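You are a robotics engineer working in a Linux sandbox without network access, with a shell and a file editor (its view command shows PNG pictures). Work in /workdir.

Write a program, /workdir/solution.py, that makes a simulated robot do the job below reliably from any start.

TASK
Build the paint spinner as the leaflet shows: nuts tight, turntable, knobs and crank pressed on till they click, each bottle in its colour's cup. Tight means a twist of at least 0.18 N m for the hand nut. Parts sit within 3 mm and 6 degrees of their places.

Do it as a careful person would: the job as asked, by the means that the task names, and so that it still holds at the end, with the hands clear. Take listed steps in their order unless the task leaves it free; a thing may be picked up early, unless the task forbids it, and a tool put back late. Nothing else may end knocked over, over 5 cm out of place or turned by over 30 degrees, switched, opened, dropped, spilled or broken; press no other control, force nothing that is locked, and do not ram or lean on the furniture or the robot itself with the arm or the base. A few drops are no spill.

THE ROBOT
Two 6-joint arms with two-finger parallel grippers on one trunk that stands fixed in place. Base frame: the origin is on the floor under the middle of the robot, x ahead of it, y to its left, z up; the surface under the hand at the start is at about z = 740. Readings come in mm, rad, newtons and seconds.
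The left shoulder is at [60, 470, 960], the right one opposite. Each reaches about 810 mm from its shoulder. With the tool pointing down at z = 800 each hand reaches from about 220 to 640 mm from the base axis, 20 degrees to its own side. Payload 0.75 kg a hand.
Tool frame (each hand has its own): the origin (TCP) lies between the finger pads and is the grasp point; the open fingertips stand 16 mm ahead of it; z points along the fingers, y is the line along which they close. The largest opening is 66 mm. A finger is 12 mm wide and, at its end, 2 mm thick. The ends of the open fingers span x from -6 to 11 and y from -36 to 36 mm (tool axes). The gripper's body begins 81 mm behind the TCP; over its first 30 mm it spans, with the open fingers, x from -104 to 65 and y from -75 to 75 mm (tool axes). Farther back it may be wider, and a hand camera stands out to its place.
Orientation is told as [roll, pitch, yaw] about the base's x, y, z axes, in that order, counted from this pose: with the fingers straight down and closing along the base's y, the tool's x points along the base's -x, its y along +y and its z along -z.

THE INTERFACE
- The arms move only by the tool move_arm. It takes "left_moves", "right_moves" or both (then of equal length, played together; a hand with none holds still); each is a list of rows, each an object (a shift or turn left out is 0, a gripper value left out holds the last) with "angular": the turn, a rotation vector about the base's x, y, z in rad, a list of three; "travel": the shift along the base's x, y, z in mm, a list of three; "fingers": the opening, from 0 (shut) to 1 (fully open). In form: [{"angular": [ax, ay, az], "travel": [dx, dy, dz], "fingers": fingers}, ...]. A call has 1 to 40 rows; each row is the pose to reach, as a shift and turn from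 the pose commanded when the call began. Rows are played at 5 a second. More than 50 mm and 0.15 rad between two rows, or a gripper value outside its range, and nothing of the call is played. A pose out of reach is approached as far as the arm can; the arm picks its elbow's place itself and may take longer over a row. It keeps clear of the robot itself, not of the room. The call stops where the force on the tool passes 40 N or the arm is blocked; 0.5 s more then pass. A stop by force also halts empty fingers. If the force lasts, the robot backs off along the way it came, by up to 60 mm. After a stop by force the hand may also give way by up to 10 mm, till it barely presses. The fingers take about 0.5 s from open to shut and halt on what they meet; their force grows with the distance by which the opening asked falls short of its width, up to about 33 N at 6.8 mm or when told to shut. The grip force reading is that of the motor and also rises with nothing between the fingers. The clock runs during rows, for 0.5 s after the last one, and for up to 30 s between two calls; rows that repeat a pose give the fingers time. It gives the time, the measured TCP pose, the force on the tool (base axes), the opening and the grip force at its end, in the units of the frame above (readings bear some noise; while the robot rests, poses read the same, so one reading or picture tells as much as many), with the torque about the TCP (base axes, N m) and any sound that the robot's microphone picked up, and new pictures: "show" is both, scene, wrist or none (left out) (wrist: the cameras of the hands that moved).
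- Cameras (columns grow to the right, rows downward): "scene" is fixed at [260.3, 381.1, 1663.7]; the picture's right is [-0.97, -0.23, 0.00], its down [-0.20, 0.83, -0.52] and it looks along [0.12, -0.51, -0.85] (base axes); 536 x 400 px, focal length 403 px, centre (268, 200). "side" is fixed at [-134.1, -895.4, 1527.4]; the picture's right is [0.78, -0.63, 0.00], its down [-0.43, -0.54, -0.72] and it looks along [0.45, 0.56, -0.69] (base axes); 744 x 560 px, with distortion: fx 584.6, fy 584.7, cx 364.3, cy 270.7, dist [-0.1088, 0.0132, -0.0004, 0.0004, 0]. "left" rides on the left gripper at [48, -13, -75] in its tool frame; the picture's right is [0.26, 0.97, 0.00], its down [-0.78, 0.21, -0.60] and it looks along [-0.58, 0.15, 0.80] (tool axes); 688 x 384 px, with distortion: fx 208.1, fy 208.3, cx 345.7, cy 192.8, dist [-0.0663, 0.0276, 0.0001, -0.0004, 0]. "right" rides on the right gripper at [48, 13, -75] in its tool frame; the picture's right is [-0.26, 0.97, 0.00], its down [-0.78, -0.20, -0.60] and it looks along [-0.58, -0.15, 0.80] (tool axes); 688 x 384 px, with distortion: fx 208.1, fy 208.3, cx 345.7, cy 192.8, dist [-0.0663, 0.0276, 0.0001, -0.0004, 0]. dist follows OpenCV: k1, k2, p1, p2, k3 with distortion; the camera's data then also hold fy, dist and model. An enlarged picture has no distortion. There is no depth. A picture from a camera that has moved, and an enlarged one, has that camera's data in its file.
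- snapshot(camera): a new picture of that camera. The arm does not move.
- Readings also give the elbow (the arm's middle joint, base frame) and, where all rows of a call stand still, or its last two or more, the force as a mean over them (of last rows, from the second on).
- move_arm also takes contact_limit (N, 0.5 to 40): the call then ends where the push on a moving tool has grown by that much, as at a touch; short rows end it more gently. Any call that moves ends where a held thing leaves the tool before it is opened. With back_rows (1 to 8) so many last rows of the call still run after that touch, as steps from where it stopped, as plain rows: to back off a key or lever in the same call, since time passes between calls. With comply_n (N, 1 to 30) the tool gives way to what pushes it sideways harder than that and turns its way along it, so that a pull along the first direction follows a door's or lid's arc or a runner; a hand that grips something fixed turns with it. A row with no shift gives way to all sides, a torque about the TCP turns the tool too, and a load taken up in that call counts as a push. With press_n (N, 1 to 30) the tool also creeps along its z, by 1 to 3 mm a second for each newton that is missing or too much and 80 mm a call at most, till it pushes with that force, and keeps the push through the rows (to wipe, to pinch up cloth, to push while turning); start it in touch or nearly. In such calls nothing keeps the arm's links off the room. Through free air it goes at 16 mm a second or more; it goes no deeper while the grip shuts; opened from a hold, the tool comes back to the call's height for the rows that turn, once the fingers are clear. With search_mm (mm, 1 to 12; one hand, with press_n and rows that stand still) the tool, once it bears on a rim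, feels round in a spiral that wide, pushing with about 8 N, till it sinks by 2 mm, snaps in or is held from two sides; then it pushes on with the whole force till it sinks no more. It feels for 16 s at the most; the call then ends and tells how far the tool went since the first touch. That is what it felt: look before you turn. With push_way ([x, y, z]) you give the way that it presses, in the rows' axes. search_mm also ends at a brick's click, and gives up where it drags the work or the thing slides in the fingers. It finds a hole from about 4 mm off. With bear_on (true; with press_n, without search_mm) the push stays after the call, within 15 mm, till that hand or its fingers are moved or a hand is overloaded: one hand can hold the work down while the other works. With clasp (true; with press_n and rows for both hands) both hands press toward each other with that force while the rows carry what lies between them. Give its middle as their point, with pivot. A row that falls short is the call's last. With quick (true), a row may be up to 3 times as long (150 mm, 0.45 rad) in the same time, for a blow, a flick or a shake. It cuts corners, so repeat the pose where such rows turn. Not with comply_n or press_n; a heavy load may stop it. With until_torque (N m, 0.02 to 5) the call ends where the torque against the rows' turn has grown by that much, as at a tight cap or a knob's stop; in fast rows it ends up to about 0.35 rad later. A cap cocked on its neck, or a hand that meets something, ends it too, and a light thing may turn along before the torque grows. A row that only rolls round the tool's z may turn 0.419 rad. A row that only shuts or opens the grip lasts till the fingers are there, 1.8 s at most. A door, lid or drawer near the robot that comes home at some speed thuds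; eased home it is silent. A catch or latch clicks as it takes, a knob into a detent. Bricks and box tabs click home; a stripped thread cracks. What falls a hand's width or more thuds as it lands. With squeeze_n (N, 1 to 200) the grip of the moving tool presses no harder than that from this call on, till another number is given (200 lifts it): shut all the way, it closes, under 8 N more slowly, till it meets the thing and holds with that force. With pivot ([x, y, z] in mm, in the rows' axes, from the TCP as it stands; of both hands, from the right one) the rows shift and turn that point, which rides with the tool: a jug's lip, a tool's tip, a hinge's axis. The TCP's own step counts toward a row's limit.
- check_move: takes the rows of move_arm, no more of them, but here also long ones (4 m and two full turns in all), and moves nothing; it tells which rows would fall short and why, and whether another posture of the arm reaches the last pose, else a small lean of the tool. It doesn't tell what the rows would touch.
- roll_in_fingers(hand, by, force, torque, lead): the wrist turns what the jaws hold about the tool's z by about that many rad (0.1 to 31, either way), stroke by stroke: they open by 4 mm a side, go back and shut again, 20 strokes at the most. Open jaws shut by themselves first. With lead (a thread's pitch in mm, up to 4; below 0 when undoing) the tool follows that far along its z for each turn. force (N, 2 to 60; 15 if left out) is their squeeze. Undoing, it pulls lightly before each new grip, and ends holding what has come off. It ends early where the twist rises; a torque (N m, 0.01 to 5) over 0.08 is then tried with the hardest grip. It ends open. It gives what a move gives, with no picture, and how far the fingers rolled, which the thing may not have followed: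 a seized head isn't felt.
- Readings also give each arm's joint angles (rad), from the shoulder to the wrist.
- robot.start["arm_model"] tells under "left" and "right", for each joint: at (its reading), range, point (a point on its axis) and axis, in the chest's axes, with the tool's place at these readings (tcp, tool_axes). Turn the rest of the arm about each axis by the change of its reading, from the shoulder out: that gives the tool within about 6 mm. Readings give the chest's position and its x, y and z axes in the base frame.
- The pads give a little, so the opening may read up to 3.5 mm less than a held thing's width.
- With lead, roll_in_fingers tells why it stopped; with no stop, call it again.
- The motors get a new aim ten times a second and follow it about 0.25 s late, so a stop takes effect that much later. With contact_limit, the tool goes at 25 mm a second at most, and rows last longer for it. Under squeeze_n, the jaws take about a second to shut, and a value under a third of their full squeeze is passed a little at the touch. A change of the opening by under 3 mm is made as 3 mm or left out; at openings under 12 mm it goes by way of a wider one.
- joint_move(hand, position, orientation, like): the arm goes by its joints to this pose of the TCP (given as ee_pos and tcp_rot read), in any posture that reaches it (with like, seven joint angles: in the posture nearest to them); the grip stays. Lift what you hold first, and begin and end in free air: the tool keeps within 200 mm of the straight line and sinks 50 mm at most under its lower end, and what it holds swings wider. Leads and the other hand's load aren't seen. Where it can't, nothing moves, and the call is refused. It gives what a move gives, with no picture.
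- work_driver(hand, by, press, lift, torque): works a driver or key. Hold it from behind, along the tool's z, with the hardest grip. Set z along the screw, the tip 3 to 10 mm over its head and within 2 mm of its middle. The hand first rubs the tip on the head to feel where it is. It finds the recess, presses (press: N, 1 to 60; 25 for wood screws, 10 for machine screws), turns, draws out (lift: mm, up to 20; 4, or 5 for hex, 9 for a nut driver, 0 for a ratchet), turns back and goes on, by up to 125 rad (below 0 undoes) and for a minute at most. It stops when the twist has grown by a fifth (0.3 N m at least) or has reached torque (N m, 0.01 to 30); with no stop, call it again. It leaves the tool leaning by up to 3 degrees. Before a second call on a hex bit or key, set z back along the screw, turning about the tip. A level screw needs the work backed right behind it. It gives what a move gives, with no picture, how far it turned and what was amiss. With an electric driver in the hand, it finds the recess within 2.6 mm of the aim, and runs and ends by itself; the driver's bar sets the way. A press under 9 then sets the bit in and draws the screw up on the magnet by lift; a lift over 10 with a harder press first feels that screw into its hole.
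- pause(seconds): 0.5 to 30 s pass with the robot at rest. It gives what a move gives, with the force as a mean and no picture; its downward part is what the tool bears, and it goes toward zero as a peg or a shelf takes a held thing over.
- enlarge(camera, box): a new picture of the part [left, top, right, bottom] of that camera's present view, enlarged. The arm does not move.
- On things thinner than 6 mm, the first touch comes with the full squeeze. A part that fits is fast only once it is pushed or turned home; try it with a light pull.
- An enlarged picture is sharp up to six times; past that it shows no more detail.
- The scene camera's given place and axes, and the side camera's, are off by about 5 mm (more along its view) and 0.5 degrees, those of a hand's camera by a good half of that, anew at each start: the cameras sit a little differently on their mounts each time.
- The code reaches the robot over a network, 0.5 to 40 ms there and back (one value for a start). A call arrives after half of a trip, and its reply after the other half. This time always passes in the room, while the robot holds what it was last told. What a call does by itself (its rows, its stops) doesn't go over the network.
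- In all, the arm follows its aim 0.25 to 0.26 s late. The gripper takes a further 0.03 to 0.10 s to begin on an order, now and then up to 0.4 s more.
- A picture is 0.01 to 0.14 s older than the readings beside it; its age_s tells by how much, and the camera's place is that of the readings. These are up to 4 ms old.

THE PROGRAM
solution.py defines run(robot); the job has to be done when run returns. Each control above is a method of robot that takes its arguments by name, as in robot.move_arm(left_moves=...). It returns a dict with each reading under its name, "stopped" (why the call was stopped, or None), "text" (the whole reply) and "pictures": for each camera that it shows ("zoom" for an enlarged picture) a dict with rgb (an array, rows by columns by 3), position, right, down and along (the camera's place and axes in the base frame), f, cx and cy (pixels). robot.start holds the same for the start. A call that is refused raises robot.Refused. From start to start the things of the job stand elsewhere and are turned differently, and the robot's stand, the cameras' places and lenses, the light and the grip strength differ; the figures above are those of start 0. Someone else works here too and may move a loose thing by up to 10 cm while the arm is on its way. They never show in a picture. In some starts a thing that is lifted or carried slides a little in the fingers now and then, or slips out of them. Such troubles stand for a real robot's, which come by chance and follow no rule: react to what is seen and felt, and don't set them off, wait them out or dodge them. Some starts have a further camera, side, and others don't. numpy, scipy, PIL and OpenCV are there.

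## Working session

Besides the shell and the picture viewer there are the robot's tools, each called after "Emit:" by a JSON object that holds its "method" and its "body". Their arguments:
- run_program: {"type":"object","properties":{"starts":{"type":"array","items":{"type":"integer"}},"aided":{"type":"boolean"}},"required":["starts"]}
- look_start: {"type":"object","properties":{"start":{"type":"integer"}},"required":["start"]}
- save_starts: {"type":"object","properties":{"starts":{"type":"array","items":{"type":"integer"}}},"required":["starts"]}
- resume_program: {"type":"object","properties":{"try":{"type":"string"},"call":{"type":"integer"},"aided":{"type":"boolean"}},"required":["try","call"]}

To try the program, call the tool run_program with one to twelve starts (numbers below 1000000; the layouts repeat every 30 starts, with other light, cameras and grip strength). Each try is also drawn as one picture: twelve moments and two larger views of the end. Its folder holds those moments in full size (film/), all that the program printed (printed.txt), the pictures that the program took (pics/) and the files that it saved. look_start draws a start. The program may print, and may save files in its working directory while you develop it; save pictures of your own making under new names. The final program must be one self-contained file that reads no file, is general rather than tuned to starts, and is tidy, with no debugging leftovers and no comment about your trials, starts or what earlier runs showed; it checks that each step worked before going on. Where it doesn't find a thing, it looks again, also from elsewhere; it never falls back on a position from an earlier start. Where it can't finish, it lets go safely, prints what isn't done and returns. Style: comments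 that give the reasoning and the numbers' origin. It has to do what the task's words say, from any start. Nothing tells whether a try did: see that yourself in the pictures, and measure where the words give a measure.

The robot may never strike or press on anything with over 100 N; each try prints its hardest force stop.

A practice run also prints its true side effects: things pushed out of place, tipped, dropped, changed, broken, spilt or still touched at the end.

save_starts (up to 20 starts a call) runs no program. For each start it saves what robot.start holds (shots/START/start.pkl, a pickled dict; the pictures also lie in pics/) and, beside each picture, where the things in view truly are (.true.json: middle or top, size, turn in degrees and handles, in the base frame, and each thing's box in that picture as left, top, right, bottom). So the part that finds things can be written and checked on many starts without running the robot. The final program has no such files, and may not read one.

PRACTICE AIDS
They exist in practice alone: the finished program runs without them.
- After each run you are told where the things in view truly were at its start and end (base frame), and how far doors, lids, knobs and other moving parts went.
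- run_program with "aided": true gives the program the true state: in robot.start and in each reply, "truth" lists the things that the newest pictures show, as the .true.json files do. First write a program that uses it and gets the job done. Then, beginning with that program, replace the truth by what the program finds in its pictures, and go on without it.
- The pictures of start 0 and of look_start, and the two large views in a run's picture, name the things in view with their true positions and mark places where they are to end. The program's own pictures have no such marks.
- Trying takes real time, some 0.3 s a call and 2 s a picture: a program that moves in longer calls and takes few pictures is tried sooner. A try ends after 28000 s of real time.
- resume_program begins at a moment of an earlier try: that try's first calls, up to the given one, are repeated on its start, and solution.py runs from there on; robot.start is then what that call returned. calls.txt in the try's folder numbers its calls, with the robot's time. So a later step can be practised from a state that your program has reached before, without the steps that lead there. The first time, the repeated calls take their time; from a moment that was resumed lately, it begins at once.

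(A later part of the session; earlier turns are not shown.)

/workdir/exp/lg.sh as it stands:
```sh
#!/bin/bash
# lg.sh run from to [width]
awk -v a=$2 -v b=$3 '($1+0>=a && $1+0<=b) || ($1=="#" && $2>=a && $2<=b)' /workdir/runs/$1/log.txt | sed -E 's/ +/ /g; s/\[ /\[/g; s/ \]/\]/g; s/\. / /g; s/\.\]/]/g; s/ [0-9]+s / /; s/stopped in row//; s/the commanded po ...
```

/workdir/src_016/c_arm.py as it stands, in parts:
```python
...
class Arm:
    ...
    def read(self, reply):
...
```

```bash
cd /workdir && cat runs/016_start53/printed.txt; grep -n "CHECKPOINT [678]\|get tight" runs/016_start53/log.txt; awk '/CHECKPOINT 7/,/CHECKPOINT 8/' runs/016_start53/log.txt | grep -E "^#" | grep -cE "stroke "; awk '/CHECKPOINT 6/,/CHECKPOINT 7/' runs/016_start53/log.txt | grep -E "^#" | grep -E "strokes|wrench|mishap|stroke |seat|sunk|searched" | sed -E 's/ +/ /g; s/^# //; s/ [0-9]+s / /' | cut -c1-150 | head -42
```

```text
parts 17 t 145.2
nut Failure("the nut doesn't get tight")
crank Failure("the crank wasn't found")
grip KeyError('crank')
blue bottle Failure("the blue bottle wasn't found")
red bottle Failure('the red bottle: is out of reach')
309:# 311 548s CHECKPOINT 6
907:    raise Failure("the nut doesn't get tight")
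908:<run_path>.Failure: the nut doesn't get tight
910:# 838 1300s CHECKPOINT 7
1822:# 1605 2430s CHECKPOINT 8
67
344 sunk 13.64 [-0.51 -0.95]
345 searched 3.93
348 seen on seat 0.79 [ 0.14 1.19 -0.64] [-0.08 -0.03 3.72] [0.79]
348 strokes right 0.00 [ 0. 0. 19.5] 9.76 5.16
364 stroke 2.18 -0.30 24.80 [ 2.55 0.08 -1.17] [-1.1 -1.1 3.7]
386 wrench 0.40 [ 0. 0. 0. 0.04 0.04 0.08 0.03 0.06 0.05 0.07 0.07 0.03 0. 0.01 0.07 -0.01 0.03]
396 stroke 6.78 0.10 24.80 [ 1.21 -0.02 -0.1 ] [ 3.9 1.8 10. ]
407 stroke 11.38 0.01 25.20 [-0.04 -0.02 -0.97] [0.1 0.2 1.6]
416 stroke 12.65 -0.05 24.50 [ 1.81 -4.23 0.29] [-1.7 -1.4 5.4]
439 wrench 0.40 [ 0. 0. 0. 0.06 0.04 0.08 0.06 0.04 0.06 0.07 -0.01 0.03 0.02 0.02 0.06 0.01 0.03]
450 stroke 17.25 0.11 24.80 [ 3.12 -1.41 0.09] [ 3.1 -1.3 7. ]
461 stroke 20.70 -0.06 25.00 [ 3.17 -0.57 0.19] [1.5 0.4 2.5]
483 wrench 0.40 [ 0. 0. 0. 0.03 0.03 -0.02 0.04 0.04 0.05 0.02 0.05 0.04 0.06 0.03 0.04 0.04 0.02]
493 stroke 23.57 -0.06 24.70 [1.26 0.09 0.03] [1.3 1.2 3.4]
514 wrench 0.40 [0. 0. 0. 0.07 0.06 0.01 0.05 0.06 0.02 0.09 0.07 0.03 0.07 0.02 0.05 0.04 0.03]
524 stroke 25.18 -0.12 24.80 [ 1.95 -5.02 -0.04] [-1.6 -1.8 7.8]
546 wrench 0.42 [0. 0. 0. 0.06 0.08 0.08 0.09 0.09 0.1 0.04 0.08 0.1 0.13 0.13 0.13 0.08 0.09 0.12]
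569 wrench 0.43 [0. 0. 0. 0.05 0.04 0.07 0.06 0.08 0.05 0.1 0.05 0.1 0.11 0.1 0.08 0.09 0.09 0.08]
591 wrench 0.40 [ 0. 0. 0. -0. 0.07 0.07 0.09 0.03 0.06 0.08 0.06 0.06 0.05 0.06 0.05 0.05 0.05]
601 stroke 28.98 -0.02 24.80 [-1.28 0.46 -1.08] [-1.1 -1.1 3.7]
624 wrench 0.41 [0. 0. 0. 0.08 0.09 0.07 0.11 0.08 0.1 0.12 0.09 0.12 0.08 0.17 0.17 0.2 0.19 0.14 0.14]
649 wrench 0.42 [0. 0. 0. 0.06 0.1 0.07 0.09 0.07 0.1 0.1 0.1 0.06 0.03 0.07 0.1 0.12 0.13 0.06]
674 wrench 0.40 [0. 0. 0. 0.03 0.02 0.07 0.08 0.04 0.05 0.06 0.04 0.07 0.05 0.06 0.11 0.1 0.08]
685 stroke 31.16 -0.08 24.80 [ 0.76 -0.73 -0.96] [2.1 1.3 7.2]
713 wrench 0.41 [0. 0. 0. 0.12 0.1 0.16 0.15 0.17 0.12 0.16 0.15 0.14 0.18 0.19 0.17 0.18 0.23 0.18 0.19 0.25 0.22 0.19]
738 wrench 0.41 [0. 0. 0. 0.05 0.07 0.07 0.08 0.06 0.04 0.03 0.05 0.09 0.13 0.14 0.15 0.13 0.14 0.13]
760 wrench 0.40 [0. 0. 0. 0.07 0.01 0.03 0.03 0.01 0.05 0.08 0.01 0.03 0.04 0.05 0.07 0.06 0.03]
770 stroke 32.89 -0.09 25.70 [ 0.75 -0.97 0.07] [-1.7 -2.4 6.4]
791 wrench 0.40 [0. 0. 0. 0.06 0.07 0.06 0.07 0.07 0.07 0.07 0.04 0.06 0.06 0.06 0.05 0.08 0.11]
801 stroke 33.58 -0.19 24.80 [-2.06 3.95 0.16] [ 0.4 0.5 -1.3]
835 wrench 0.41 [0. 0. 0. 0.2 0.23 0.21 0.23 0.17 0.21 0.2 0.08 0.13 0.18 0.15 0.16 0.23 0.21 0.28 0.29 0.27 0.23 0.27 0.24 0.29 0.27 0.28 0.3 ]
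```

```bash
cd /workdir && exp/lg.sh 016_start53 349 368 300 | cut -c1-330; exp/lg.sh 016_start53 397 420 170 | grep -vE "approach|swing"
```

```text
349 l travel<park r14 [-40.2 48.3 236.6] p[415.6 -1.3 1081.9] F[4 -5 2] M[-0.07 -0.03 0.05] w37.4 g0 
350 l swing_to<travel r24 [-151.5 563.5 -3.4] p[264.1 582.9 1104.6] F[3 0 2] M[-0.02 0.05 0.02] w37.4 g0 
351 r swing_to<travel r40 [135.2 490.1 -30.1] p[397.8 -80.4 1070.2] F[0 -0 0] M[-0.06 0.02 -0.03] w37.1 g0 
352 r swing_to<travel r1 [-1.7 3.2 -1.2] p[396.5 -78.4 1069.7] F[-4 -3 0] M[-0.05 0.03 -0.01] w37.1 g0 
353 r travel<tighten r12 [43.5 45.2 -229.6] p[434.7 -34.4 837.3] F[-6 -7 -1] M[-0.11 0.06 0.01] w37.1 g0 
# 355 see base see_host 0.88 d [0.4 -0.65 -0.52] [-1.9 -2.09 0.99]
# 356 see nut tighten 0.87 d [-0 0.1 0.43] [0.22 0.18 0.53] at [440.52 -43.11 794.27] tilt 0.64
357 r swing_to<tighten r4 [6.7 -8.4 17.9] p[440.2 -42.2 834.7] F[5 8 -1] M[-0.04 0.08 -0.01] w37.1 g0 
# 358 see base tighten 0.86 d [-0.01 -0.01 -0.05] [-1.17 0.4 0.34]
359 r approach<tighten r5 [-4.3 -2.7 -33.6] p[438.6 -44.6 822.3] F[-3 -4 0] M[0.13 -0.04 -0.02] w37.1 g0 
360 r approach<tighten r2 [5.3 6.6 42] p[440.1 -41.8 837.4] F[-1 0 -2] M[0.04 -0.12 0.05] w37.1 g0 
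361 r approach<tighten r5 [-5.1 -5.7 -39.6] p[439.9 -42 828.8] F[2 2 2] M[-0.09 0.08 0] w37.1 g0 
362 r tighten<<lambda> r6 [-0.5 -0.7 -18.8] p[438.9 -42.6 811.3] F[1 1 2] M[-0.06 0.08 0.03] w37.1 g0 
363 r fingers<tighten r1 [0 0 0] p[438.4 -43.3 808.7] F[-2 -3 1] M[0.11 -0.14 0.01] w25.3 g8 {'squeeze_n': 8} 
# 363 gripped [-0.91 -0.57 -1.33] 25.30
364 r run_down<tighten r40 [0 0 0] p[440.8 -43.4 807.6] F[-1 -1 4] M[-0.05 -0.18 -0.3] w24.8 g7 {'until_torque': 0.12}  21 (right hand): the torque grew by the amount asked; the commanded pose is now the measured on 
# 364 stroke 2.18 -0.30 24.80 [2.55 0.08 -1.17] [-1.1 -1.1 3.7]
365 r fingers<tighten r1 [0 0 0] p[444.9 -46.5 807.7] F[0 -2 -2] M[0.04 -0.12 -0.09] w36.6 g0 
366 r tighten<<lambda> r6 [2.7 3.3 44.8] p[442.9 -51.8 814.7] F[2 -2 -14] M[0.07 -0.3 -0.03] w36.4 g0 
367 r swing_to<tighten r4 [-0.2 4.4 21.5] p[444.4 -51.3 820] F[7 1 -17] M[0.05 -0.3 -0.11] w36.0 g0 
# 368 see base tighten 0.73 d [0.34 1.73 1.7] [-1.74 -1.89 5.9]
397 r fingers<tighten r1 [0 0 0] p[433 -51.3 807.4] F[1 -0 5] M[-0.02 -0.11 0.02] w36.9 g0 
398 r tighten<<lambda> r6 [5.2 6.2 52.7] p[432.4 -50.8 831.9] F[-1 -1 -2] M[0.08 -0.07 0] w36.7 g0 
# 401 see base tighten 0.92 d [-0.2 0.09 -0.54] [-0.11 -1.3 0.13]
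405 r tighten<<lambda> r5 [1.8 0.5 -12] p[434.4 -52.4 811.4] F[1 1 1] M[-0.04 0.08 0] w36.7 g0 
406 r fingers<tighten r1 [0 0 0] p[434 -52.5 809.5] F[-1 -1 2] M[0.07 -0.04 0.03] w25.2 g7 
# 406 gripped [0.2 -0.19 -0.37] 25.20
407 r run_down<tighten r40 [-0.5 -0.5 -2.6] p[433.9 -52.5 808.5] F[0 0 2] M[-0.01 0.12 0.01] w25.2 g7 {'until_torque': 0.12} 
# 407 stroke 11.38 0.01 25.20 [-0.04 -0.02 -0.97] [0.1 0.2 1.6]
408 r fingers<tighten r1 [0 0 0] p[433.9 -52.6 807.7] F[-1 -1 1] M[-0.04 -0.04 0.03] w37.2 g0 
409 r tighten<<lambda> r6 [4.5 5.3 52.3] p[433.5 -52.5 831.1] F[-1 -1 -3] M[0.11 -0.05 0] w37.2 g0 
# 412 see base tighten 0.95 d [-0.01 -0.07 0.13] [0.15 0.38 -0.11]
414 r tighten<<lambda> r6 [1.4 -1.5 -18.5] p[434.3 -52 810.2] F[1 1 1] M[-0.08 0.07 0.03] w37.2 g0 
415 r fingers<tighten r1 [0 0 0] p[434.1 -52.2 807.4] F[1 1 6] M[-0.24 0.13 -0.06] w25.7 g7 
# 415 gripped [0.35 0.01 -1.79] 25.70
416 r run_down<tighten r40 [-0 -0 -0.1] p[435.9 -56.2 807.7] F[-2 -1 5] M[0.05 -0.06 -0.04] w24.5 g8 {'until_torque': 0.12}  13 (right hand): the torque grew by the amoun
# 416 stroke 12.65 -0.05 24.50 [1.81 -4.23 0.29] [-1.7 -1.4 5.4]
417 r fingers<tighten r1 [0 0 0] p[436.3 -56.5 807.9] F[-1 -1 2] M[0.03 -0.06 -0.02] w37.2 g0 
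418 r tighten<<lambda> r6 [2.6 3 44.2] p[435.9 -56.9 832.4] F[-1 -1 -2] M[0.11 -0.04 0.01] w37.4 g0 
# 420 see base tighten 0.83 d [-0.32 0.16 0.43] [-1.1 1.14 0.09]
```

```bash
cd /workdir && cat > exp/ns.py <<'E'
import re,glob,sys,numpy as np
for r in sorted(glob.glob(f'/workdir/runs/{sys.argv[1]}_*')):
    for part in open(r+'/log.txt').read().split(' strokes ')[1:]:
        part=part.split('CHECKPOINT')[0];head=part.split('\n')[0].split()
        F=[float(x) for x in re.findall(r' stroke .*\[.* ([-0-9.]+) *\]\n',part)];dz=[float(x) for x in re.findall(r'gripped \[.* ([-0-9.]+) *\]',part)]
        W=[np.convolve(list(map(float,x.split())),np.ones(3)/3).max() for x in re.findall(r'wrench \S+ \[(.*)\]',part)];T=re.findall(r' stroke (\S+)',part);t=re.findall(r'# \d+ (\d+)s',part)
        print(r[-2:],head[0][0],head[1][:-3],'span %.1f'%(float(head[-2])-float(head[-1])),'n',len(F),'turn',T[-1][:2],'Fz %.1f %.1f'%(np.median(F),np.max(F)),'dz %.1f'%np.median(dz),'mis',part.count('mishap'),'%ds'%(int(t[-1])-int(t[0])),' '.join('%d'%(100*w) for w in W))
E
python3 exp/ns.py 016
```

```text
32 r 0 span 4.6 n 10 turn 37 Fz 1.0 7.1 dz -1.1 mis 0 352s 5 6 24 33
32 r 30 span 2.1 n 20 turn 40 Fz -0.1 3.6 dz -2.0 mis 0 429s 32
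33 r 0 span 4.6 n 9 turn 38 Fz 0.0 9.5 dz -1.1 mis 0 301s 29 33
33 r 40 span 1.3 n 31 turn 39 Fz 0.6 3.3 dz -0.6 mis 0 722s 23 12 28 15 30 35
36 r 0 span 4.6 n 10 turn 36 Fz 1.6 6.1 dz -1.1 mis 0 338s 5 5 6 36
37 r 10 span 2.9 n 14 turn 38 Fz -0.2 2.0 dz -2.2 mis 0 388s 30 32 33
37 r 0 span 4.6 n 9 turn 38 Fz 1.3 7.9 dz -1.1 mis 0 286s 31 33
39 r 0 span 4.6 n 11 turn 37 Fz 0.5 7.1 dz -2.9 mis 0 388s 6 3 5 10 35
39 r 0 span 4.6 n 9 turn 38 Fz 0.6 2.7 dz -0.7 mis 0 261s 33
41 r 20 span 3.6 n 16 turn 53 Fz -0.4 1.8 dz -1.6 mis 0 415s 33
41 r 0 span 4.6 n 9 turn 38 Fz -0.1 5.2 dz -0.5 mis 0 308s 31 33
44 r 30 span 2.1 n 19 turn 37 Fz 0.7 3.5 dz -1.2 mis 0 462s 23 27 34
44 r 0 span 4.6 n 9 turn 38 Fz 1.4 4.8 dz -1.0 mis 0 292s 26 32
48 r 0 span 4.6 n 10 turn 37 Fz 2.1 8.8 dz -1.2 mis 0 336s 4 4 33
48 r 40 span 1.4 n 37 turn 50 Fz 0.2 2.5 dz -1.1 mis 0 693s 33
50 l 20 span 2.4 n 17 turn 38 Fz -0.2 0.4 dz -3.1 mis 0 425s 31 27 32
50 r 0 span 4.6 n 9 turn 38 Fz 0.2 4.9 dz -0.8 mis 0 317s 27 32 32
51 r 0 span 4.6 n 9 turn 38 Fz 0.6 6.2 dz -1.2 mis 0 293s 6 33
53 r 0 span 4.6 n 12 turn 33 Fz 4.6 10.0 dz -0.5 mis 0 657s 6 6 5 6 13 10 7 18 11 9 22 14 6 8 28
53 r 40 span 0.7 n 67 turn 46 Fz 1.0 4.0 dz 0.5 mis 0 1084s 13 31 31 30
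58 r 0 span 4.6 n 9 turn 38 Fz 0.4 6.2 dz -1.4 mis 0 323s 31 30 34
58 r 20 span 2.7 n 16 turn 38 Fz 0.0 6.2 dz -3.3 mis 0 402s 3 33
```

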